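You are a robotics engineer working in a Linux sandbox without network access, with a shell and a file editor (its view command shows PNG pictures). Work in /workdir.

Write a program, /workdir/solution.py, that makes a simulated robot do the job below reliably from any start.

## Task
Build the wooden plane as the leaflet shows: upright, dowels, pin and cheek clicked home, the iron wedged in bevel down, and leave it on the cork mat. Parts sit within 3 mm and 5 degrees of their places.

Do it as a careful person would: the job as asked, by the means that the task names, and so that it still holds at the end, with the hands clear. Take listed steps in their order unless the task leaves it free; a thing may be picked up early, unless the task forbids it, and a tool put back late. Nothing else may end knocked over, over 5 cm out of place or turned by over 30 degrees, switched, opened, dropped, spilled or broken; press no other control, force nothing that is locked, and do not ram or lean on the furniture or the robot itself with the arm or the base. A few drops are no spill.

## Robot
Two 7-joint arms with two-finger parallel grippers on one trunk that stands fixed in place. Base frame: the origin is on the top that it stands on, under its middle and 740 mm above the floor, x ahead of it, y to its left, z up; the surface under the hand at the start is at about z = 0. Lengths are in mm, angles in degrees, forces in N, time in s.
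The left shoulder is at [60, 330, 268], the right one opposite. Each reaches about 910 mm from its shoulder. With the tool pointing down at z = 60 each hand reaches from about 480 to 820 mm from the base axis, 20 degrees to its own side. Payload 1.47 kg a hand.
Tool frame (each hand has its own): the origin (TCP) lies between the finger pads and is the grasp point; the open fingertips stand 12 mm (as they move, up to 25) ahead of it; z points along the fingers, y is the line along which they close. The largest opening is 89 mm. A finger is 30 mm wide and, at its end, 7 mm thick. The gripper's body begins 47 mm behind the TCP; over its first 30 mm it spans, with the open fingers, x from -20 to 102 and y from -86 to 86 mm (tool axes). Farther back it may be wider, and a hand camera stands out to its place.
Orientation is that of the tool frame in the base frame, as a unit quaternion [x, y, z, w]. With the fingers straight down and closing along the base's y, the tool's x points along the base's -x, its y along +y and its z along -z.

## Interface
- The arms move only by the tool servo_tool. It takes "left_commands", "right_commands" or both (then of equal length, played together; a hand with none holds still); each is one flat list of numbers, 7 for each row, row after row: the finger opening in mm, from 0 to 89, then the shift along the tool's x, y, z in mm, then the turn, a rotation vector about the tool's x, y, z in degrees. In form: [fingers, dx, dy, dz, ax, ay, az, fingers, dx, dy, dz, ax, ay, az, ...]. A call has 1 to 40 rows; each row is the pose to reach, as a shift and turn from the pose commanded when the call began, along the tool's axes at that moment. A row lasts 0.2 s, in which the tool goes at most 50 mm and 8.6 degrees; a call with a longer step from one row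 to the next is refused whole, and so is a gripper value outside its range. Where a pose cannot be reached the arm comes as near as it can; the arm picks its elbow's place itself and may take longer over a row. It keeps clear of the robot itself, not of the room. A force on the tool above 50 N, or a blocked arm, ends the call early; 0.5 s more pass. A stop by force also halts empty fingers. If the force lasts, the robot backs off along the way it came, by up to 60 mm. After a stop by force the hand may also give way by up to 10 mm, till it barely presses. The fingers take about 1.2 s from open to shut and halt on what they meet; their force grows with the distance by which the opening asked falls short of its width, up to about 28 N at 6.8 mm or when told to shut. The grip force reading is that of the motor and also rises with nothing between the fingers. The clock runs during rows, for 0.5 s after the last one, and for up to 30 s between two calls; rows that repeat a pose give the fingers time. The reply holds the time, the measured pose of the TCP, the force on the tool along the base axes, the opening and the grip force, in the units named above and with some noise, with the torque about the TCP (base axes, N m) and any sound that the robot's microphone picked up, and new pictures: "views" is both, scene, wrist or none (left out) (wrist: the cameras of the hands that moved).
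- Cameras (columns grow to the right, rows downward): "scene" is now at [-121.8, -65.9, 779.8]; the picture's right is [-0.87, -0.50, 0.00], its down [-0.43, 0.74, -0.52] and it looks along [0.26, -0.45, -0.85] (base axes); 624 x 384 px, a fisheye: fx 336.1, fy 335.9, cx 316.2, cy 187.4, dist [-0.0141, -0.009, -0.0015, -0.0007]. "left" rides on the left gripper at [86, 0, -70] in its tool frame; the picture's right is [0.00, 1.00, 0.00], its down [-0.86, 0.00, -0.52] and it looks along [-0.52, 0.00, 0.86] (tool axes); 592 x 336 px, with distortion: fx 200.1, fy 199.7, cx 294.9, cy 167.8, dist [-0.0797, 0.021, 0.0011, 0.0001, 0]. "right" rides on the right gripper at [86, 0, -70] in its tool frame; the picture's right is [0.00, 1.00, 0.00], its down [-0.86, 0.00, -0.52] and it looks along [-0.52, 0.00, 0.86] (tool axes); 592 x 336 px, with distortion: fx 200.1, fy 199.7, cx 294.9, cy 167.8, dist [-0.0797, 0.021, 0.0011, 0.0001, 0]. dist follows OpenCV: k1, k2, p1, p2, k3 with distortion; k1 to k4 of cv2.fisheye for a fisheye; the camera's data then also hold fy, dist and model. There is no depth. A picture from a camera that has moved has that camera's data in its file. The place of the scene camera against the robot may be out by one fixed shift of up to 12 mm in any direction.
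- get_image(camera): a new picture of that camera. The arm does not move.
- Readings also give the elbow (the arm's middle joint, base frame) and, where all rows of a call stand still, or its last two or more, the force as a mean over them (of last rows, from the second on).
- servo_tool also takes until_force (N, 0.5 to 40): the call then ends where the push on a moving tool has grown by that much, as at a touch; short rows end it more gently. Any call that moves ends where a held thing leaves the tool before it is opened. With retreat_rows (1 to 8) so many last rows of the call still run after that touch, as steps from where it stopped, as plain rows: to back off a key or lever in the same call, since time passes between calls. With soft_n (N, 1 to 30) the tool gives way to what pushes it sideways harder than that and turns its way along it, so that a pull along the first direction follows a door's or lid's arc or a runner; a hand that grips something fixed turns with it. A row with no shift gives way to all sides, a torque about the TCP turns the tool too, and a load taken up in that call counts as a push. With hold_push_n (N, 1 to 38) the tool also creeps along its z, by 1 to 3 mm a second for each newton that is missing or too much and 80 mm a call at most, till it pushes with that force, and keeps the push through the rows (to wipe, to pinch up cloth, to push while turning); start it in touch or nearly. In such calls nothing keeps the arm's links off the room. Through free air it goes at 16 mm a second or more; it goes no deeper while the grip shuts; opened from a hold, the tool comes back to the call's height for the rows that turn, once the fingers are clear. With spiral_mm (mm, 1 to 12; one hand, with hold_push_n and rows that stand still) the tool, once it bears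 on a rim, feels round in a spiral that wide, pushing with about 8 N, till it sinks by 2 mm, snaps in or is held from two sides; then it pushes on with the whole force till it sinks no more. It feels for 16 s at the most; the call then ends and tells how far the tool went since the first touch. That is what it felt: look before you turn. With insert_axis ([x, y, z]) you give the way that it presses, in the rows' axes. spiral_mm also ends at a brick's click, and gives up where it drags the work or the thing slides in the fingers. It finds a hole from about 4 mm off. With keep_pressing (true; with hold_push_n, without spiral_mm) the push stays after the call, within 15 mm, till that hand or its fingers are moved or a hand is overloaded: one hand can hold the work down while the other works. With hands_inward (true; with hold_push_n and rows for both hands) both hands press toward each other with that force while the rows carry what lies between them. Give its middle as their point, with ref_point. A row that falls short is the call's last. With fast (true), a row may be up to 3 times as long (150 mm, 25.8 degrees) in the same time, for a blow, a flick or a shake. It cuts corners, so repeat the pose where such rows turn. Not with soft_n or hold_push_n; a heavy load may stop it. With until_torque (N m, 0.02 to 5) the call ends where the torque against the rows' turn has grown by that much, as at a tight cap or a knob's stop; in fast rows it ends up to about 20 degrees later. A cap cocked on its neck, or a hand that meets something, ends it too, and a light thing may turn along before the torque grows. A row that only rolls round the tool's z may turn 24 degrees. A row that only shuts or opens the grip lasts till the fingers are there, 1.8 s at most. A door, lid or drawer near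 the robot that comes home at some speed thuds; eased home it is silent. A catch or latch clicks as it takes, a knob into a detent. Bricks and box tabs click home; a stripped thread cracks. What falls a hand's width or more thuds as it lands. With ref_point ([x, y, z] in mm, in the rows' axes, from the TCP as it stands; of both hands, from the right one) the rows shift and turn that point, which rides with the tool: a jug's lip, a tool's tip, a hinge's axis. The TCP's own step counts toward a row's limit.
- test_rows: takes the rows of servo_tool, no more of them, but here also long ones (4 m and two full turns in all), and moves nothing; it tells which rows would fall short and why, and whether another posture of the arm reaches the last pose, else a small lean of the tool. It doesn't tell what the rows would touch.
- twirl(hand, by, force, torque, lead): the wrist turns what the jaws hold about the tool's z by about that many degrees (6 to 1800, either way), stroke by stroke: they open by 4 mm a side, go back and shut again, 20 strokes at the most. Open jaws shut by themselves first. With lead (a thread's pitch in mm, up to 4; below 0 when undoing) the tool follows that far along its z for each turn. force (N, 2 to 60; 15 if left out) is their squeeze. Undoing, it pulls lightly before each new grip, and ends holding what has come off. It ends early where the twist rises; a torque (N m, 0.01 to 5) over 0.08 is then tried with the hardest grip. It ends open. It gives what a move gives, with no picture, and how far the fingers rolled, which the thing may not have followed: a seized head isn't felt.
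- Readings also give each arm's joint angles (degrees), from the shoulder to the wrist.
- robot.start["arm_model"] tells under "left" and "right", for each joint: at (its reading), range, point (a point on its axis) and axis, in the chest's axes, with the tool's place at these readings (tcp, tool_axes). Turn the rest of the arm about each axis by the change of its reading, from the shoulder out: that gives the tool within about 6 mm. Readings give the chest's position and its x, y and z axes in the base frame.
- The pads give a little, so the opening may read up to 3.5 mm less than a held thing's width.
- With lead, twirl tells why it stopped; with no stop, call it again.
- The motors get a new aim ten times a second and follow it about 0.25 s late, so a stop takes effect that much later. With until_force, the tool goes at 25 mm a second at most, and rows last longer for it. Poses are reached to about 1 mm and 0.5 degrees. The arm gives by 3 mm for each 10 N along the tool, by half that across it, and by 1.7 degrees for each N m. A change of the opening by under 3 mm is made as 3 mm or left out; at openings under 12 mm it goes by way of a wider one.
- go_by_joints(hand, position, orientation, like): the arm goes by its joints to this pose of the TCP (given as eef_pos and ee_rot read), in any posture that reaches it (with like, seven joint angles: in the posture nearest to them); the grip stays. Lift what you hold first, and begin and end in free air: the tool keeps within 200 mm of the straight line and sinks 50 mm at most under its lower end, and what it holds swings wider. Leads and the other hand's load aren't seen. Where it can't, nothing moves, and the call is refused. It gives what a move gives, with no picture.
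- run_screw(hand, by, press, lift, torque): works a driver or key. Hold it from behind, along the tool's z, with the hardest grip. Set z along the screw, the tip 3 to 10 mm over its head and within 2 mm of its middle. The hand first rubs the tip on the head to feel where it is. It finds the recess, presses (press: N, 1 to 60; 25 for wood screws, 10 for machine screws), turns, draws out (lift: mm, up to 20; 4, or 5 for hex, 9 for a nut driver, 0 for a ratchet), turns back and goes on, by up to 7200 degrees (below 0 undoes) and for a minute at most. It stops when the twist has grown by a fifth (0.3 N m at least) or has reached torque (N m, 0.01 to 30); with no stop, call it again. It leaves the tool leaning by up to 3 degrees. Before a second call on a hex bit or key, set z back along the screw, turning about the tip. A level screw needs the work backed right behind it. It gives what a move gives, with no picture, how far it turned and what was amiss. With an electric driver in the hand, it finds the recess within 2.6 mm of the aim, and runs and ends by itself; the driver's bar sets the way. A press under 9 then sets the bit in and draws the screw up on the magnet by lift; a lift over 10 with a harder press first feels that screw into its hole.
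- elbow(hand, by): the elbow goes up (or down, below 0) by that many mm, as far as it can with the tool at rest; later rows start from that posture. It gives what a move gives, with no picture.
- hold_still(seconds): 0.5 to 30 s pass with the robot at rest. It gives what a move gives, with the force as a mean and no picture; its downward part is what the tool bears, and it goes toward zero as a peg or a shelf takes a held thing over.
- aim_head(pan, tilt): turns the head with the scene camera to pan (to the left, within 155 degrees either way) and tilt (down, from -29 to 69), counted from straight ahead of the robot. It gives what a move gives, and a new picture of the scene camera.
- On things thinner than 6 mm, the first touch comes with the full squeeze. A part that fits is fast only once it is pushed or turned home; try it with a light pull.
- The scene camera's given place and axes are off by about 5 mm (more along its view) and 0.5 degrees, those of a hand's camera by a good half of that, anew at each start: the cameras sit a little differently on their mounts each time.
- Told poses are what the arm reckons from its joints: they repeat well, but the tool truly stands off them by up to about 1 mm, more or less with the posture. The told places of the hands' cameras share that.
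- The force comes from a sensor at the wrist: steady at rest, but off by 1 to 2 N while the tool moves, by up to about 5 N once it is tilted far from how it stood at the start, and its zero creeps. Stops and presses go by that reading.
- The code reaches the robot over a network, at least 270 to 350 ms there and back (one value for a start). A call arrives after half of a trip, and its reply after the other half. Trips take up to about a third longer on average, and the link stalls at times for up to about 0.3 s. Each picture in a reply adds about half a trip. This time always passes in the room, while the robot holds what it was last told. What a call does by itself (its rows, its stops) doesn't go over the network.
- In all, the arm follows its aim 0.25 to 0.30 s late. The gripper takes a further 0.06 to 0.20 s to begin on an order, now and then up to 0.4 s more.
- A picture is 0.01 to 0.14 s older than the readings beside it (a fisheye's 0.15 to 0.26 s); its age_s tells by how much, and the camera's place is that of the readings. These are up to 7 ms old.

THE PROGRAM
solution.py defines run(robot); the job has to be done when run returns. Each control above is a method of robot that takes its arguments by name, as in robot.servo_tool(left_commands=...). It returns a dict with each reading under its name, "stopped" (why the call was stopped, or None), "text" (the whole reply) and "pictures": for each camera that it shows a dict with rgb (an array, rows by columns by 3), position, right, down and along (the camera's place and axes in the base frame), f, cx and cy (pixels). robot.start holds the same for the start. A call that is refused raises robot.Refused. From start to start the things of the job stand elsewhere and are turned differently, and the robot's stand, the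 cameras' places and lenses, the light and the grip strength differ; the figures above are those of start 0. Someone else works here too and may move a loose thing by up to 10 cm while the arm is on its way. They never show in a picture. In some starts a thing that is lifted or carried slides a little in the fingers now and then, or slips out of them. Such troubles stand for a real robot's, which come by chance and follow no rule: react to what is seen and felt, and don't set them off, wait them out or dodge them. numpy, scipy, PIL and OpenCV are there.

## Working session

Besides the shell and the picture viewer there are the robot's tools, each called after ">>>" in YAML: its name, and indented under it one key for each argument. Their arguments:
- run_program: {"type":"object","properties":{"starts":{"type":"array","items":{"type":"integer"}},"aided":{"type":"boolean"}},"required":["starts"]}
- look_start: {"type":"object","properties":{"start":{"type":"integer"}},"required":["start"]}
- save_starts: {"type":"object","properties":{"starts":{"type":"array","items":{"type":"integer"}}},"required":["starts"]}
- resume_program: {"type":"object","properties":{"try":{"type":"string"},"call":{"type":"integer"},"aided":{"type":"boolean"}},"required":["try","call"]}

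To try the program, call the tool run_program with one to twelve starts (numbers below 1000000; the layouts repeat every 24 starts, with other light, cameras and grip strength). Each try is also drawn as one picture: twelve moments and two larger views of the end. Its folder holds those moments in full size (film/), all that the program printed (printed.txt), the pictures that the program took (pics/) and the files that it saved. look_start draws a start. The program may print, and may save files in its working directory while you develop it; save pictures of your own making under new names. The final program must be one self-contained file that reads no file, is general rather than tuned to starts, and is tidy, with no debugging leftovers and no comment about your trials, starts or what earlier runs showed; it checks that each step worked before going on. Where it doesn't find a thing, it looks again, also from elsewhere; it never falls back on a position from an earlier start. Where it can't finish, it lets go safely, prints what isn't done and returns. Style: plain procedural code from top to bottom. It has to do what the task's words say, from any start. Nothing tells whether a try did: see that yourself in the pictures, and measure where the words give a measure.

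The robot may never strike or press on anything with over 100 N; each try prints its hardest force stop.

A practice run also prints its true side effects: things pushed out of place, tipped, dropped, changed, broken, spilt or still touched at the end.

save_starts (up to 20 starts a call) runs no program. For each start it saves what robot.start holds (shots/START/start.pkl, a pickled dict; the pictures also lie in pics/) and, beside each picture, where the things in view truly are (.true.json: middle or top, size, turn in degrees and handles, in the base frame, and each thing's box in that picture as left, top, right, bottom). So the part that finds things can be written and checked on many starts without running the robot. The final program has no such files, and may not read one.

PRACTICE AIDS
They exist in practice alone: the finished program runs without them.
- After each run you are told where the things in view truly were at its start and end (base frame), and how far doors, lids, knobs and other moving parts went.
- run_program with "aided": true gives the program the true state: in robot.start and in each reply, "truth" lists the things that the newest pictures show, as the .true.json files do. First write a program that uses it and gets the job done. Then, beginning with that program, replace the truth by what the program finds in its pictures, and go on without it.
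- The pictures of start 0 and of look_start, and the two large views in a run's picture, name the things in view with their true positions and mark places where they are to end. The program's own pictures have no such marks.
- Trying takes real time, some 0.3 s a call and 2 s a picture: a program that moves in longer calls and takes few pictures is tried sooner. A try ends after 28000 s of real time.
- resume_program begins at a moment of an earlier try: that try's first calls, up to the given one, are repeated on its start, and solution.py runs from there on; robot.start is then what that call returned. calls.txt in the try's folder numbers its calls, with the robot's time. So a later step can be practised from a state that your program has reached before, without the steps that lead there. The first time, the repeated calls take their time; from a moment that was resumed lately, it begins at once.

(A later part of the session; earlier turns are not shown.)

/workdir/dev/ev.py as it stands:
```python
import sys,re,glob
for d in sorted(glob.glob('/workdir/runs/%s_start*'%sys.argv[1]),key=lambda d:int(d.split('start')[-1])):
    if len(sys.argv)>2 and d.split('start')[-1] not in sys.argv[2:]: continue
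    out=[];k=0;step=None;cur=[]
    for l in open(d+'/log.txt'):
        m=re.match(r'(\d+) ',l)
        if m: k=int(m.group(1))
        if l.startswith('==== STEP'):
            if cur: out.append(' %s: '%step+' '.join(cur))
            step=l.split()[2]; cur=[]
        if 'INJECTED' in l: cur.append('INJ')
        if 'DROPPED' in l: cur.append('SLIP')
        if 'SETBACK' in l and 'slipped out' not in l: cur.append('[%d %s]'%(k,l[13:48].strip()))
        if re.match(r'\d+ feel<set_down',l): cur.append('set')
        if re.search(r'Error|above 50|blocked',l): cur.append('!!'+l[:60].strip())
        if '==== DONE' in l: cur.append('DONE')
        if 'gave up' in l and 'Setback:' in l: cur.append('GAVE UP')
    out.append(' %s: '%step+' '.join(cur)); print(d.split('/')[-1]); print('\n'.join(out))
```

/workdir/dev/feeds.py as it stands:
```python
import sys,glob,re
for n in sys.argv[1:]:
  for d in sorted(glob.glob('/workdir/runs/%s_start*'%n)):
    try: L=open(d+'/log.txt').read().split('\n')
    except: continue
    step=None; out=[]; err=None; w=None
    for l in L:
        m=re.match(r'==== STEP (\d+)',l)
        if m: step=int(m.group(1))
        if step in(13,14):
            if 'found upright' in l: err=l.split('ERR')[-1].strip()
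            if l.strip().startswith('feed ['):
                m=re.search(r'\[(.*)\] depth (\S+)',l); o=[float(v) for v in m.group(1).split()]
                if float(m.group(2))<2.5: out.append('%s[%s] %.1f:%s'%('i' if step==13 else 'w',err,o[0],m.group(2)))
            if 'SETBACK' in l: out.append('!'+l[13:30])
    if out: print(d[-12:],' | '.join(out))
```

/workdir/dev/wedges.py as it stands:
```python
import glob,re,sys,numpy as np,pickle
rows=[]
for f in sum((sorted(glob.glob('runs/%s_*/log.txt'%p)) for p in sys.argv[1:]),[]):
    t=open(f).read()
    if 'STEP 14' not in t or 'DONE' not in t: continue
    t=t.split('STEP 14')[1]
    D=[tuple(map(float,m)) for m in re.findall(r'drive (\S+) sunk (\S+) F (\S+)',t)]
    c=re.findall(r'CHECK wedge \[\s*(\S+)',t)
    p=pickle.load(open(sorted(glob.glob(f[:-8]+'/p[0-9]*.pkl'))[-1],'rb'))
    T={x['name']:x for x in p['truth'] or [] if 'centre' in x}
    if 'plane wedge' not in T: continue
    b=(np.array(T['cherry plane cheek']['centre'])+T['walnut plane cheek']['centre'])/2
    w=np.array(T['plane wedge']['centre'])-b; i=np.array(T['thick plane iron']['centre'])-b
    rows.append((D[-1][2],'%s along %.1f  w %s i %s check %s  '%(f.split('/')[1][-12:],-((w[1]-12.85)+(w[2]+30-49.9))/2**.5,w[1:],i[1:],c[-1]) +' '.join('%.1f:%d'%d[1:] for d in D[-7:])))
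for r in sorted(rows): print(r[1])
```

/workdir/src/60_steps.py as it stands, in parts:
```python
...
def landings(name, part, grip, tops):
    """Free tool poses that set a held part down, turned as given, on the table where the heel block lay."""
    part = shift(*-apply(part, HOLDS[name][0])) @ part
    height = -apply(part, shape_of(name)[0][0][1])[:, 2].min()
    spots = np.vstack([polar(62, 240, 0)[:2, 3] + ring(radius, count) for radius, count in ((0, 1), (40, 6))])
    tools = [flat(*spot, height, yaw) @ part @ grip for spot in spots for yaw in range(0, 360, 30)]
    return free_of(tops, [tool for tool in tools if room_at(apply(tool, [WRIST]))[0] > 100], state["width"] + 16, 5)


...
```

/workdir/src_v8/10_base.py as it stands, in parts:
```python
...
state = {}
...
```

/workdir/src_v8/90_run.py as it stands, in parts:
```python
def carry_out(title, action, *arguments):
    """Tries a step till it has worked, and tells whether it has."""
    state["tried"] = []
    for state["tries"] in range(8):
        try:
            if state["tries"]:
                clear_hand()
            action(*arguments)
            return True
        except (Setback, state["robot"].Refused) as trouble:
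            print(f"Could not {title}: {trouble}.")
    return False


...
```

>>> run_program:
  starts: [213,214,215,216,217,218,219,220,221,222,223,224]
  aided: true

```text
start 213: the program ran to its end; ended at 766 s after 380 calls; force stops 0; side effects: none; picture: runs/064_start213/film.png
truly, at the start (base frame, mm): cork mat top [165.0, -330.0, 4.0], turned -90.0 degrees; cherry plane cheek middle [178.0, -329.0, 9.0], turned -92.0 degrees; heel block middle [197.0, -131.0, 20.0], turned -91.0 degrees; toe block middle [70.0, -97.0, 20.0], turned -102.0 degrees; thick plane iron middle [254.0, -536.0, 18.0], turned -66.0 degrees; plane dowel middle [265.0, -35.0, 36.0], turned -86.0 degrees; plane dowel middle [267.0, -69.0, 36.0], turned -86.0 degrees; plane dowel middle [272.0, -137.0, 36.0], turned -86.0 degrees; plane dowel middle [274.0, -171.0, 36.0], turned -86.0 degrees; brass cross pin middle [270.0, -103.0, 36.0], turned -86.0 degrees; walnut plane cheek middle [10.0, -573.0, 5.0], turned -98.0 degrees; wooden plane leaflet middle [433.0, -317.0, 133.0], turned -91.0 degrees; dowel block middle [270.0, -103.0, 12.0], turned -86.0 degrees; raised panel middle [225.0, 108.0, 9.0], turned -90.0 degrees; ribbed rest middle [222.0, -551.0, 8.0], turned -66.0 degrees; raised panel middle [225.0, 200.0, 9.0], turned -90.0 degrees
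truly, at the end (base frame, mm): cork mat top [165.0, -330.0, 4.0], turned -90.0 degrees; cherry plane cheek middle [278.0, -338.0, 30.0], turned -91.0 degrees; heel block middle [254.0, -299.0, 30.0], turned -91.0 degrees; toe block middle [253.0, -398.0, 30.0], turned -91.0 degrees; thick plane iron middle [255.0, -317.0, 47.0], turned -91.0 degrees; plane wedge middle [255.0, -324.0, 50.0], turned -91.0 degrees; plane dowel middle [253.0, -265.0, 28.0], turned -91.0 degrees; plane dowel middle [253.0, -311.0, 20.0], turned -91.0 degrees; plane dowel middle [252.0, -391.0, 18.0], turned -91.0 degrees; plane dowel middle [251.0, -413.0, 34.0], turned -91.0 degrees; brass cross pin middle [252.0, -344.0, 39.0], turned -91.0 degrees; walnut plane cheek middle [229.0, -337.0, 30.0], turned -91.0 degrees; wooden plane leaflet middle [433.0, -317.0, 133.0], turned -91.0 degrees; dowel block middle [273.0, -104.0, 12.0], turned -86.0 degrees; ribbed rest middle [222.0, -551.0, 8.0], turned -66.0 degrees; panelled door leaflet middle [479.0, 420.0, 133.0], turned -90.0 degrees

start 214: the program ran to its end; ended at 772 s after 387 calls; force stops 0; side effects: none; picture: runs/064_start214/film.png
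truly, at the start (base frame, mm): cork mat top [165.0, -330.0, 4.0], turned -90.0 degrees; cherry plane cheek middle [187.0, -323.0, 9.0], turned -98.0 degrees; heel block middle [150.0, -118.0, 20.0], turned -75.0 degrees; toe block middle [20.0, -103.0, 20.0], turned -91.0 degrees; plane wedge middle [161.0, -545.0, 21.0], turned -92.0 degrees; plane dowel middle [258.0, -44.0, 36.0], turned -90.0 degrees; brass cross pin middle [258.0, -112.0, 36.0], turned -90.0 degrees; walnut plane cheek middle [41.0, -612.0, 5.0], turned -85.0 degrees; wooden plane leaflet middle [451.0, -292.0, 133.0], turned -96.0 degrees; dowel block middle [258.0, -112.0, 12.0], turned -90.0 degrees; ribbed rest middle [196.0, -546.0, 8.0], turned -92.0 degrees; raised panel middle [225.0, 108.0, 9.0], turned -90.0 degrees; raised panel middle [225.0, 200.0, 9.0], turned -90.0 degrees
truly, at the end (base frame, mm): cork mat top [165.0, -330.0, 4.0], turned -90.0 degrees; cherry plane cheek middle [278.0, -336.0, 30.0], turned -90.0 degrees; heel block middle [253.0, -298.0, 30.0], turned -90.0 degrees; toe block middle [253.0, -397.0, 30.0], turned -90.0 degrees; thick plane iron middle [254.0, -315.0, 47.0], turned -90.0 degrees; plane wedge middle [254.0, -323.0, 50.0], turned -90.0 degrees; brass cross pin middle [252.0, -342.0, 39.0], turned -90.0 degrees; walnut plane cheek middle [229.0, -335.0, 30.0], turned -90.0 degrees; wooden plane leaflet middle [451.0, -292.0, 133.0], turned -96.0 degrees; dowel block middle [263.0, -112.0, 12.0], turned -90.0 degrees; ribbed rest middle [197.0, -546.0, 8.0], turned -92.0 degrees; panelled door leaflet middle [479.0, 420.0, 133.0], turned -90.0 degrees; raised panel middle [225.0, 200.0, 9.0], turned -90.0 degrees; raised panel middle [225.0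, 108.0, 9.0], turned -90.0 degrees

start 215: the program ran to its end; ended at 799 s after 386 calls; force stops 0; side effects: none; picture: runs/064_start215/film.png
truly, at the start (base frame, mm): cork mat top [165.0, -330.0, 4.0], turned -90.0 degrees; cherry plane cheek middle [206.0, -334.0, 9.0], turned -70.0 degrees; heel block middle [174.0, -80.0, 20.0], turned -57.0 degrees; toe block middle [5.0, -154.0, 20.0], turned -85.0 degrees; thick plane iron middle [278.0, -521.0, 18.0], turned -78.0 degrees; plane wedge middle [209.0, -536.0, 21.0], turned -78.0 degrees; plane dowel middle [266.0, -28.0, 36.0], turned -90.0 degrees; plane dowel middle [266.0, -62.0, 36.0], turned -90.0 degrees; plane dowel middle [265.0, -130.0, 36.0], turned -90.0 degrees; plane dowel middle [265.0, -164.0, 36.0], turned -90.0 degrees; brass cross pin middle [265.0, -96.0, 36.0], turned -90.0 degrees; walnut plane cheek middle [88.0, -603.0, 5.0], turned -82.0 degrees; wooden plane leaflet middle [418.0, -220.0, 133.0], turned -87.0 degrees; dowel block middle [265.0, -96.0, 12.0], turned -90.0 degrees; raised panel middle [225.0, 108.0, 9.0], turned -90.0 degrees; ribbed rest middle [243.0, -529.0, 8.0], turned -78.0 degrees
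truly, at the end (base frame, mm): cork mat top [165.0, -330.0, 4.0], turned -90.0 degrees; cherry plane cheek middle [281.0, -335.0, 30.0], turned -91.0 degrees; heel block middle [256.0, -297.0, 30.0], turned -91.0 degrees; toe block middle [255.0, -396.0, 30.0], turned -91.0 degrees; thick plane iron middle [257.0, -315.0, 47.0], turned -91.0 degrees; plane wedge middle [257.0, -321.0, 50.0], turned -91.0 degrees; plane dowel middle [255.0, -263.0, 28.0], turned -91.0 degrees; plane dowel middle [255.0, -309.0, 20.0], turned 89.0 degrees; plane dowel middle [254.0, -389.0, 18.0], turned -91.0 degrees; plane dowel middle [254.0, -411.0, 34.0], turned 89.0 degrees; brass cross pin middle [254.0, -342.0, 39.0], turned 89.0 degrees; walnut plane cheek middle [231.0, -335.0, 30.0], turned -91.0 degrees; wooden plane leaflet middle [418.0, -220.0, 133.0], turned -87.0 degrees; ribbed rest middle [245.0, -528.0, 8.0], turned -78.0 degrees; dowel block middle [267.0, -96.0, 12.0], turned -91.0 degrees; panelled door leaflet middle [479.0, 420.0, 133.0], turned -90.0 degrees

start 216: the program ran to its end; ended at 738 s after 365 calls; force stops 0; side effects: none; picture: runs/064_start216/film.png
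truly, at the start (base frame, mm): cork mat top [165.0, -330.0, 4.0], turned -90.0 degrees; cherry plane cheek middle [193.0, -329.0, 9.0], turned -100.0 degrees; heel block middle [172.0, -112.0, 20.0], turned -115.0 degrees; toe block middle [80.0, -119.0, 20.0], turned -89.0 degrees; thick plane iron middle [243.0, -558.0, 18.0], turned -104.0 degrees; plane wedge middle [175.0, -542.0, 21.0], turned -104.0 degrees; plane dowel middle [280.0, -42.0, 36.0], turned -89.0 degrees; plane dowel middle [280.0, -76.0, 36.0], turned -89.0 degrees; plane dowel middle [281.0, -144.0, 36.0], turned -89.0 degrees; plane dowel middle [281.0, -178.0, 36.0], turned -89.0 degrees; brass cross pin middle [280.0, -110.0, 36.0], turned -89.0 degrees; walnut plane cheek middle [22.0, -527.0, 5.0], turned -72.0 degrees; ribbed rest middle [209.0, -550.0, 8.0], turned -104.0 degrees; dowel block middle [280.0, -110.0, 12.0], turned -89.0 degrees; wooden plane leaflet middle [440.0, -332.0, 133.0], turned -97.0 degrees; raised panel middle [225.0, 108.0, 9.0], turned -90.0 degrees
truly, at the end (base frame, mm): cork mat top [165.0, -330.0, 4.0], turned -90.0 degrees; cherry plane cheek middle [278.0, -336.0, 30.0], turned -91.0 degrees; heel block middle [253.0, -298.0, 30.0], turned -91.0 degrees; toe block middle [252.0, -397.0, 30.0], turned -91.0 degrees; thick plane iron middle [254.0, -316.0, 47.0], turned -91.0 degrees; plane wedge middle [253.0, -322.0, 50.0], turned -90.0 degrees; brass cross pin middle [251.0, -342.0, 39.0], turned -91.0 degrees; walnut plane cheek middle [228.0, -335.0, 30.0], turned -91.0 degrees; wooden plane leaflet middle [440.0, -332.0, 133.0], turned -97.0 degrees; dowel block middle [283.0, -110.0, 12.0], turned -91.0 degrees; ribbed rest middle [209.0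, -550.0, 8.0], turned -104.0 degrees; panelled door leaflet middle [479.0, 420.0, 133.0], turned -90.0 degrees; raised panel middle [225.0, 200.0, 9.0], turned -90.0 degrees; raised panel middle [225.0, 108.0, 9.0], turned -90.0 degrees

start 217: the program ran to its end; ended at 717 s after 363 calls; force stops 0; side effects: none; picture: runs/064_start217/film.png
truly, at the start (base frame, mm): cork mat top [165.0, -330.0, 4.0], turned -90.0 degrees; cherry plane cheek middle [222.0, -339.0, 9.0], turned -90.0 degrees; heel block middle [200.0, -125.0, 20.0], turned -85.0 degrees; toe block middle [5.0, -156.0, 20.0], turned -73.0 degrees; thick plane iron middle [313.0, -581.0, 18.0], turned -104.0 degrees; plane wedge middle [245.0, -564.0, 21.0], turned -104.0 degrees; plane dowel middle [273.0, -31.0, 36.0], turned -86.0 degrees; plane dowel middle [276.0, -65.0, 36.0], turned -86.0 degrees; plane dowel middle [281.0, -133.0, 36.0], turned -86.0 degrees; plane dowel middle [283.0, -167.0, 36.0], turned -86.0 degrees; brass cross pin middle [278.0, -99.0, 36.0], turned -86.0 degrees; walnut plane cheek middle [113.0, -615.0, 5.0], turned -87.0 degrees; wooden plane leaflet middle [455.0, -259.0, 133.0], turned -100.0 degrees; dowel block middle [278.0, -99.0, 12.0], turned -86.0 degrees; ribbed rest middle [279.0, -573.0, 8.0], turned -104.0 degrees; raised panel middle [225.0, 108.0, 9.0], turned -90.0 degrees
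truly, at the end (base frame, mm): cork mat top [165.0, -330.0, 4.0], turned -90.0 degrees; cherry plane cheek middle [280.0, -335.0, 30.0], turned -91.0 degrees; heel block middle [256.0, -297.0, 30.0], turned -91.0 degrees; toe block middle [254.0, -396.0, 30.0], turned -91.0 degrees; thick plane iron middle [257.0, -315.0, 47.0], turned -91.0 degrees; plane wedge middle [257.0, -322.0, 50.0], turned -92.0 degrees; plane dowel middle [255.0, -263.0, 28.0], turned -91.0 degrees; plane dowel middle [254.0, -309.0, 20.0], turned -91.0 degrees; plane dowel middle [252.0, -389.0, 18.0], turned -91.0 degrees; plane dowel middle [252.0, -411.0, 34.0], turned -91.0 degrees; brass cross pin middle [254.0, -342.0, 39.0], turned -91.0 degrees; walnut plane cheek middle [231.0, -334.0, 30.0], turned -91.0 degrees; wooden plane leaflet middle [455.0, -259.0, 133.0], turned -100.0 degrees; dowel block middle [282.0, -99.0, 12.0], turned -87.0 degrees; ribbed rest middle [279.0, -573.0, 8.0], turned -104.0 degrees; panelled door leaflet middle [479.0, 420.0, 133.0], turned -90.0 degrees

start 218: the program ran to its end; ended at 748 s after 355 calls; force stops 0; side effects: none; picture: runs/064_start218/film.png
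truly, at the start (base frame, mm): cork mat top [165.0, -330.0, 4.0], turned -90.0 degrees; cherry plane cheek middle [210.0, -329.0, 9.0], turned -94.0 degrees; heel block middle [191.0, -115.0, 20.0], turned -82.0 degrees; toe block middle [53.0, -147.0, 20.0], turned -92.0 degrees; thick plane iron middle [255.0, -586.0, 18.0], turned -90.0 degrees; plane wedge middle [185.0, -586.0, 21.0], turned -90.0 degrees; plane dowel middle [284.0, -59.0, 36.0], turned -97.0 degrees; plane dowel middle [275.0, -127.0, 36.0], turned -97.0 degrees; plane dowel middle [270.0, -160.0, 36.0], turned -97.0 degrees; brass cross pin middle [279.0, -93.0, 36.0], turned -97.0 degrees; walnut plane cheek middle [73.0, -600.0, 5.0], turned -80.0 degrees; ribbed rest middle [220.0, -586.0, 8.0], turned -90.0 degrees; dowel block middle [279.0, -93.0, 12.0], turned -97.0 degrees; wooden plane leaflet middle [508.0, -321.0, 133.0], turned -94.0 degrees; raised panel middle [225.0, 108.0, 9.0], turned -90.0 degrees; raised panel middle [225.0, 200.0, 9.0], turned -90.0 degrees
truly, at the end (base frame, mm): cork mat top [165.0, -330.0, 4.0], turned -90.0 degrees; cherry plane cheek middle [278.0, -337.0, 30.0], turned -90.0 degrees; heel block middle [254.0, -299.0, 30.0], turned -90.0 degrees; toe block middle [253.0, -398.0, 30.0], turned -90.0 degrees; thick plane iron middle [254.0, -316.0, 47.0], turned -90.0 degrees; plane wedge middle [255.0, -324.0, 49.0], turned -91.0 degrees; brass cross pin middle [252.0, -343.0, 39.0], turned -90.0 degrees; walnut plane cheek middle [229.0, -336.0, 30.0], turned -90.0 degrees; wooden plane leaflet middle [508.0, -321.0, 133.0], turned -94.0 degrees; dowel block middle [279.0, -93.0, 12.0], turned -98.0 degrees; ribbed rest middle [220.0, -586.0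, 8.0], turned -90.0 degrees; panelled door leaflet middle [479.0, 420.0, 133.0], turned -90.0 degrees; raised panel middle [225.0, 200.0, 9.0], turned -90.0 degrees; raised panel middle [225.0, 108.0, 9.0], turned -90.0 degrees

start 219: the program ran to its end; ended at 727 s after 372 calls; force stops 0; side effects: none; picture: runs/064_start219/film.png
truly, at the start (base frame, mm): cork mat top [165.0, -330.0, 4.0], turned -90.0 degrees; cherry plane cheek middle [184.0, -338.0, 9.0], turned -82.0 degrees; heel block middle [149.0, -89.0, 20.0], turned -97.0 degrees; toe block middle [37.0, -136.0, 20.0], turned -85.0 degrees; thick plane iron middle [263.0, -568.0, 18.0], turned -116.0 degrees; plane wedge middle [200.0, -537.0, 21.0], turned -116.0 degrees; plane dowel middle [330.0, -11.0, 36.0], turned -104.0 degrees; plane dowel middle [322.0, -44.0, 36.0], turned -104.0 degrees; plane dowel middle [305.0, -110.0, 36.0], turned -104.0 degrees; plane dowel middle [297.0, -143.0, 36.0], turned -104.0 degrees; brass cross pin middle [313.0, -77.0, 36.0], turned -104.0 degrees; walnut plane cheek middle [62.0, -617.0, 5.0], turned -71.0 degrees; ribbed rest middle [232.0, -552.0, 8.0], turned -116.0 degrees; dowel block middle [313.0, -77.0, 12.0], turned -104.0 degrees; raised panel middle [225.0, 108.0, 9.0], turned -90.0 degrees; wooden plane leaflet middle [499.0, -374.0, 133.0], turned -94.0 degrees
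truly, at the end (base frame, mm): cork mat top [165.0, -330.0, 4.0], turned -90.0 degrees; cherry plane cheek middle [276.0, -335.0, 30.0], turned -90.0 degrees; heel block middle [251.0, -297.0, 30.0], turned -90.0 degrees; toe block middle [251.0, -396.0, 30.0], turned -90.0 degrees; thick plane iron middle [250.0, -315.0, 47.0], turned -90.0 degrees; plane wedge middle [251.0, -322.0, 50.0], turned -89.0 degrees; plane dowel middle [249.0, -263.0, 28.0], turned -90.0 degrees; plane dowel middle [249.0, -309.0, 20.0], turned -90.0 degrees; brass cross pin middle [250.0, -342.0, 39.0], turned -90.0 degrees; walnut plane cheek middle [226.0, -335.0, 30.0], turned -90.0 degrees; wooden plane leaflet middle [499.0, -374.0, 133.0], turned -94.0 degrees; ribbed rest middle [232.0, -552.0, 8.0], turned -116.0 degrees; dowel block middle [313.0, -76.0, 12.0], turned -104.0 degrees; panelled door leaflet middle [479.0, 420.0, 133.0], turned -90.0 degrees; raised panel middle [225.0, 200.0, 9.0], turned -90.0 degrees; raised panel middle [225.0, 108.0, 9.0], turned -90.0 degrees

start 220: the program ran to its end; ended at 833 s after 417 calls; force stops 0; side effects: none; picture: runs/064_start220/film.png
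truly, at the start (base frame, mm): cork mat top [165.0, -330.0, 4.0], turned -90.0 degrees; cherry plane cheek middle [223.0, -336.0, 9.0], turned -91.0 degrees; heel block middle [142.0, -94.0, 20.0], turned -83.0 degrees; toe block middle [56.0, -136.0, 20.0], turned -64.0 degrees; thick plane iron middle [246.0, -566.0, 18.0], turned -72.0 degrees; plane wedge middle [180.0, -588.0, 21.0], turned -72.0 degrees; plane dowel middle [289.0, -50.0, 36.0], turned -67.0 degrees; plane dowel middle [302.0, -81.0, 36.0], turned -67.0 degrees; plane dowel middle [329.0, -144.0, 36.0], turned -67.0 degrees; plane dowel middle [342.0, -175.0, 36.0], turned -67.0 degrees; brass cross pin middle [316.0, -112.0, 36.0], turned -67.0 degrees; walnut plane cheek middle [0.0, -573.0, 5.0], turned -94.0 degrees; dowel block middle [316.0, -112.0, 12.0], turned -67.0 degrees; ribbed rest middle [213.0, -577.0, 8.0], turned -72.0 degrees; raised panel middle [225.0, 108.0, 9.0], turned -90.0 degrees; raised panel middle [225.0, 200.0, 9.0], turned -90.0 degrees
truly, at the end (base frame, mm): cork mat top [165.0, -330.0, 4.0], turned -90.0 degrees; cherry plane cheek middle [277.0, -333.0, 30.0], turned -90.0 degrees; heel block middle [253.0, -295.0, 30.0], turned -90.0 degrees; toe block middle [253.0, -394.0, 30.0], turned -90.0 degrees; thick plane iron middle [252.0, -313.0, 47.0], turned -90.0 degrees; plane wedge middle [252.0, -320.0, 50.0], turned -90.0 degrees; plane dowel middle [251.0, -261.0, 28.0], turned -90.0 degrees; plane dowel middle [251.0, -307.0, 20.0], turned -90.0 degrees; plane dowel middle [251.0, -387.0, 18.0], turned -90.0 degrees; plane dowel middle [251.0, -409.0, 34.0], turned -90.0 degrees; brass cross pin middle [251.0, -340.0, 39.0], turned -90.0 degrees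; walnut plane cheek middle [228.0, -333.0, 30.0], turned -90.0 degrees; wooden plane leaflet middle [454.0, -451.0, 133.0], turned -77.0 degrees; dowel block middle [315.0, -112.0, 12.0], turned -67.0 degrees; ribbed rest middle [213.0, -577.0, 8.0], turned -72.0 degrees; panelled door leaflet middle [479.0, 420.0, 133.0], turned -90.0 degrees

start 221: the program ran to its end; ended at 721 s after 374 calls; force stops 0; side effects: none; picture: runs/064_start221/film.png
truly, at the start (base frame, mm): cork mat top [165.0, -330.0, 4.0], turned -90.0 degrees; cherry plane cheek middle [186.0, -332.0, 9.0], turned -89.0 degrees; heel block middle [151.0, -114.0, 20.0], turned -91.0 degrees; toe block middle [45.0, -136.0, 20.0], turned -76.0 degrees; thick plane iron middle [239.0, -528.0, 18.0], turned -76.0 degrees; plane wedge middle [171.0, -545.0, 21.0], turned -76.0 degrees; plane dowel middle [232.0, -82.0, 36.0], turned -83.0 degrees; plane dowel middle [236.0, -116.0, 36.0], turned -83.0 degrees; brass cross pin middle [228.0, -48.0, 36.0], turned -83.0 degrees; walnut plane cheek middle [35.0, -552.0, 5.0], turned -66.0 degrees; ribbed rest middle [205.0, -537.0, 8.0], turned -76.0 degrees; dowel block middle [228.0, -48.0, 12.0], turned -83.0 degrees; raised panel middle [225.0, 108.0, 9.0], turned -90.0 degrees; raised panel middle [225.0, 200.0, 9.0], turned -90.0 degrees; wooden plane leaflet middle [468.0, -403.0, 133.0], turned -102.0 degrees
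truly, at the end (base frame, mm): cork mat top [165.0, -330.0, 4.0], turned -90.0 degrees; cherry plane cheek middle [277.0, -335.0, 30.0], turned -92.0 degrees; heel block middle [254.0, -297.0, 30.0], turned -92.0 degrees; toe block middle [251.0, -396.0, 30.0], turned -92.0 degrees; thick plane iron middle [254.0, -314.0, 47.0], turned -92.0 degrees; plane wedge middle [254.0, -322.0, 49.0], turned -92.0 degrees; plane dowel middle [250.0, -389.0, 18.0], turned -92.0 degrees; plane dowel middle [249.0, -411.0, 34.0], turned -92.0 degrees; brass cross pin middle [251.0, -341.0, 39.0], turned -92.0 degrees; walnut plane cheek middle [228.0, -334.0, 30.0], turned -92.0 degrees; wooden plane leaflet middle [468.0, -403.0, 133.0], turned -102.0 degrees; ribbed rest middle [202.0, -537.0, 8.0], turned -76.0 degrees; dowel block middle [228.0, -49.0, 12.0], turned -83.0 degrees; panelled door leaflet middle [479.0, 420.0, 133.0], turned -90.0 degrees; raised panel middle [225.0, 200.0, 9.0], turned -90.0 degrees; raised panel middle [225.0, 108.0, 9.0], turned -90.0 degrees

start 222: the program ran to its end; ended at 913 s after 455 calls; force stops 0; side effects: none; picture: runs/064_start222/film.png
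truly, at the start (base frame, mm): cork mat top [165.0, -330.0, 4.0], turned -90.0 degrees; cherry plane cheek middle [208.0, -334.0, 9.0], turned -92.0 degrees; heel block middle [161.0, -96.0, 20.0], turned -88.0 degrees; toe block middle [14.0, -115.0, 20.0], turned -85.0 degrees; thick plane iron middle [263.0, -583.0, 18.0], turned -99.0 degrees; plane wedge middle [194.0, -572.0, 21.0], turned -99.0 degrees; plane dowel middle [239.0, -69.0, 36.0], turned -77.0 degrees; plane dowel middle [254.0, -135.0, 36.0], turned -77.0 degrees; plane dowel middle [261.0, -168.0, 36.0], turned -77.0 degrees; brass cross pin middle [246.0, -102.0, 36.0], turned -77.0 degrees; walnut plane cheek middle [33.0, -604.0, 5.0], turned -91.0 degrees; ribbed rest middle [229.0, -578.0, 8.0], turned -99.0 degrees; dowel block middle [246.0, -102.0, 12.0], turned -77.0 degrees; wooden plane leaflet middle [438.0, -376.0, 133.0], turned -96.0 degrees; raised panel middle [225.0, 108.0, 9.0], turned -90.0 degrees
truly, at the end (base frame, mm): cork mat top [165.0, -330.0, 4.0], turned -90.0 degrees; cherry plane cheek middle [276.0, -337.0, 30.0], turned -91.0 degrees; heel block middle [253.0, -299.0, 30.0], turned -91.0 degrees; toe block middle [250.0, -398.0, 30.0], turned -91.0 degrees; thick plane iron middle [253.0, -316.0, 47.0], turned -91.0 degrees; plane wedge middle [252.0, -323.0, 51.0], turned -91.0 degrees; brass cross pin middle [250.0, -343.0, 39.0], turned -91.0 degrees; walnut plane cheek middle [227.0, -336.0, 30.0], turned -91.0 degrees; wooden plane leaflet middle [438.0, -376.0, 133.0], turned -96.0 degrees; dowel block middle [245.0, -102.0, 12.0], turned -77.0 degrees; ribbed rest middle [229.0, -578.0, 8.0], turned -99.0 degrees; panelled door leaflet middle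 [479.0, 420.0, 133.0], turned -90.0 degrees; raised panel middle [225.0, 200.0, 9.0], turned -90.0 degrees; raised panel middle [225.0, 108.0, 9.0], turned -90.0 degrees

start 223: the program ran to its end; ended at 707 s after 356 calls; force stops 0; side effects: none; picture: runs/064_start223/film.png
truly, at the start (base frame, mm): cork mat top [165.0, -330.0, 4.0], turned -90.0 degrees; cherry plane cheek middle [224.0, -335.0, 9.0], turned -79.0 degrees; heel block middle [175.0, -120.0, 20.0], turned -105.0 degrees; toe block middle [63.0, -88.0, 20.0], turned -94.0 degrees; thick plane iron middle [277.0, -597.0, 18.0], turned -109.0 degrees; plane wedge middle [211.0, -575.0, 21.0], turned -109.0 degrees; plane dowel middle [271.0, -43.0, 36.0], turned -92.0 degrees; plane dowel middle [270.0, -77.0, 36.0], turned -92.0 degrees; plane dowel middle [268.0, -145.0, 36.0], turned -92.0 degrees; plane dowel middle [267.0, -179.0, 36.0], turned -92.0 degrees; brass cross pin middle [269.0, -111.0, 36.0], turned -92.0 degrees; walnut plane cheek middle [54.0, -595.0, 5.0], turned -99.0 degrees; wooden plane leaflet middle [451.0, -280.0, 133.0], turned -83.0 degrees; ribbed rest middle [244.0, -586.0, 8.0], turned -109.0 degrees; dowel block middle [269.0, -111.0, 12.0], turned -92.0 degrees; raised panel middle [225.0, 108.0, 9.0], turned -90.0 degrees
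truly, at the end (base frame, mm): cork mat top [165.0, -330.0, 4.0], turned -90.0 degrees; cherry plane cheek middle [278.0, -331.0, 30.0], turned -90.0 degrees; heel block middle [253.0, -293.0, 30.0], turned -90.0 degrees; toe block middle [253.0, -393.0, 30.0], turned -90.0 degrees; thick plane iron middle [253.0, -311.0, 47.0], turned -90.0 degrees; plane wedge middle [253.0, -318.0, 50.0], turned -90.0 degrees; brass cross pin middle [251.0, -338.0, 39.0], turned -90.0 degrees; walnut plane cheek middle [228.0, -331.0, 30.0], turned -90.0 degrees; wooden plane leaflet middle [451.0, -280.0, 133.0], turned -83.0 degrees; dowel block middle [272.0, -112.0, 12.0], turned -92.0 degrees; ribbed rest middle [244.0, -586.0, 8.0], turned -109.0 degrees; panelled door leaflet middle [479.0, 420.0, 133.0], turned -90.0 degrees; raised panel middle [225.0, 200.0, 9.0], turned -90.0 degrees; raised panel middle [225.0, 108.0, 9.0], turned -90.0 degrees

start 224: the program ran to its end; ended at 737 s after 378 calls; force stops 0; side effects: none; picture: runs/064_start224/film.png
truly, at the start (base frame, mm): cork mat top [165.0, -330.0, 4.0], turned -90.0 degrees; cherry plane cheek middle [193.0, -333.0, 9.0], turned -82.0 degrees; heel block middle [184.0, -85.0, 20.0], turned -95.0 degrees; toe block middle [108.0, -130.0, 20.0], turned -85.0 degrees; thick plane iron middle [286.0, -522.0, 18.0], turned -90.0 degrees; plane wedge middle [216.0, -522.0, 21.0], turned -90.0 degrees; plane dowel middle [283.0, -51.0, 36.0], turned -97.0 degrees; plane dowel middle [279.0, -85.0, 36.0], turned -97.0 degrees; plane dowel middle [271.0, -152.0, 36.0], turned -97.0 degrees; plane dowel middle [267.0, -186.0, 36.0], turned -97.0 degrees; brass cross pin middle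 [275.0, -118.0, 36.0], turned -97.0 degrees; walnut plane cheek middle [98.0, -580.0, 5.0], turned -83.0 degrees; ribbed rest middle [251.0, -522.0, 8.0], turned -90.0 degrees; dowel block middle [275.0, -118.0, 12.0], turned -97.0 degrees; wooden plane leaflet middle [496.0, -277.0, 133.0], turned -86.0 degrees; raised panel middle [225.0, 108.0, 9.0], turned -90.0 degrees
truly, at the end (base frame, mm): cork mat top [165.0, -330.0, 4.0], turned -90.0 degrees; cherry plane cheek middle [277.0, -337.0, 30.0], turned -92.0 degrees; heel block middle [253.0, -298.0, 30.0], turned -92.0 degrees; toe block middle [250.0, -397.0, 30.0], turned -92.0 degrees; thick plane iron middle [254.0, -316.0, 47.0], turned -92.0 degrees; plane wedge middle [253.0, -323.0, 50.0], turned -92.0 degrees; plane dowel middle [253.0, -264.0, 28.0], turned -92.0 degrees; plane dowel middle [251.0, -310.0, 20.0], turned -92.0 degrees; plane dowel middle [249.0, -390.0, 18.0], turned -92.0 degrees; plane dowel middle [248.0, -412.0, 34.0], turned 88.0 degrees; brass cross pin middle [250.0, -343.0, 39.0], turned -92.0 degrees; walnut plane cheek middle [227.0, -335.0, 30.0], turned -92.0 degrees; wooden plane leaflet middle [496.0, -277.0, 133.0], turned -86.0 degrees; ribbed rest middle [251.0, -522.0, 8.0], turned -90.0 degrees; dowel block middle [279.0, -119.0, 12.0], turned -97.0 degrees; panelled door leaflet middle [479.0, 420.0, 133.0], turned -90.0 degrees
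```

```bash
cd /workdir && python dev/ev.py 064 2>&1 | cut -c1-260 | paste -sd' ' | sed 's/064_/\n/g'; python dev/wedges.py 064 2>&1 | cut -c1-60; python dev/feeds.py 064
```

```text
start213  14: DONE 
start214  14: DONE 
start215  14: DONE 
start216  14: DONE 
start217  14: DONE 
start218  14: DONE 
start219  14: DONE 
start220  7: [185 the part has slid in the fingers]  8: [243 the fingers met something on their]  14: DONE 
start221  14: DONE 
start222  1: [32 the fingers did not close on the pa]  4: SLIP set SLIP  14: DONE 
start223  14: DONE 
start224  14: DONE
064_start218 along 0.9  w [12.5 19. ] i [20.5 17. ] check 5.
064_start216 along -0.5  w [13.5 20. ] i [19.5 17. ] check 4
064_start214 along 0.2  w [12.5 20. ] i [20.5 17. ] check 4.
064_start217 along 0.2  w [12.5 20. ] i [19.5 17. ] check 3.
064_start213 along -0.5  w [13.5 20. ] i [20.5 17. ] check 4
064_start222 along -1.2  w [13.5 21. ] i [20.5 17. ] check 4
064_start215 along -0.9  w [14. 20.] i [20. 17.] check 2.6  
064_start223 along -0.2  w [13. 20.] i [20. 17.] check 3.28 
064_start220 along -0.2  w [13. 20.] i [20. 17.] check 2.71 
064_start224 along -0.2  w [13. 20.] i [20. 17.] check 5.63 
064_start221 along 0.9  w [12.5 19. ] i [20.5 17. ] check 5.
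064_start219 along -0.2  w [13. 20.] i [20. 17.] check 3.62 
064_start213 i[[1.13 0.49] -0.1] 0.0:-1.3 | i[[1.13 0.49] -0.1] 1.2:-0.6 | w[[ 1.56 -0.81] -0.5] 0.0:-0.6 | w[[ 1.56 -0.81] -0.5] 1.2:-1.6
064_start214 i[[0.23 0.56] 0.1] 0.0:-1.4 | i[[0.23 0.56] 0.1] 1.2:-1.3 | w[[ 0.61 -0.14] -0.3] 0.0:-2.0 | w[[ 0.61 -0.14] -0.3] 1.2:-2.2
064_start215 w[[ 1.09 -2.03] 0.5] 0.0:-1.4 | w[[ 1.09 -2.03] 0.5] 1.2:-1.7
064_start216 i[[ 0.61 -1.38] -0.0] 0.0:0.0 | i[[ 0.61 -1.38] -0.0] 1.2:0.2
064_start219 w[[-1.01 -0.66] 0.5] 0.0:-3.1
064_start221 w[[ 0.88 -0.88] -0.2] 0.0:-2.0 | w[[ 0.88 -0.88] -0.2] 1.2:-2.1
```

```bash
cd /workdir && python - <<'E'
def rep(f,a,b):
    s=open(f).read(); assert s.count(a)==1,(f,a); open(f,'w').write(s.replace(a,b))
rep('src/60_steps.py','on the table where the heel block lay."""','on the table to the left of the mat."""')
rep('src/90_run.py','except (Setback, state["robot"].Refused) as trouble:','except (Setback, ValueError, state["robot"].Refused) as trouble:')
E
cp src/* src_v8/; dev/build.sh
```

```text
(no output)
```

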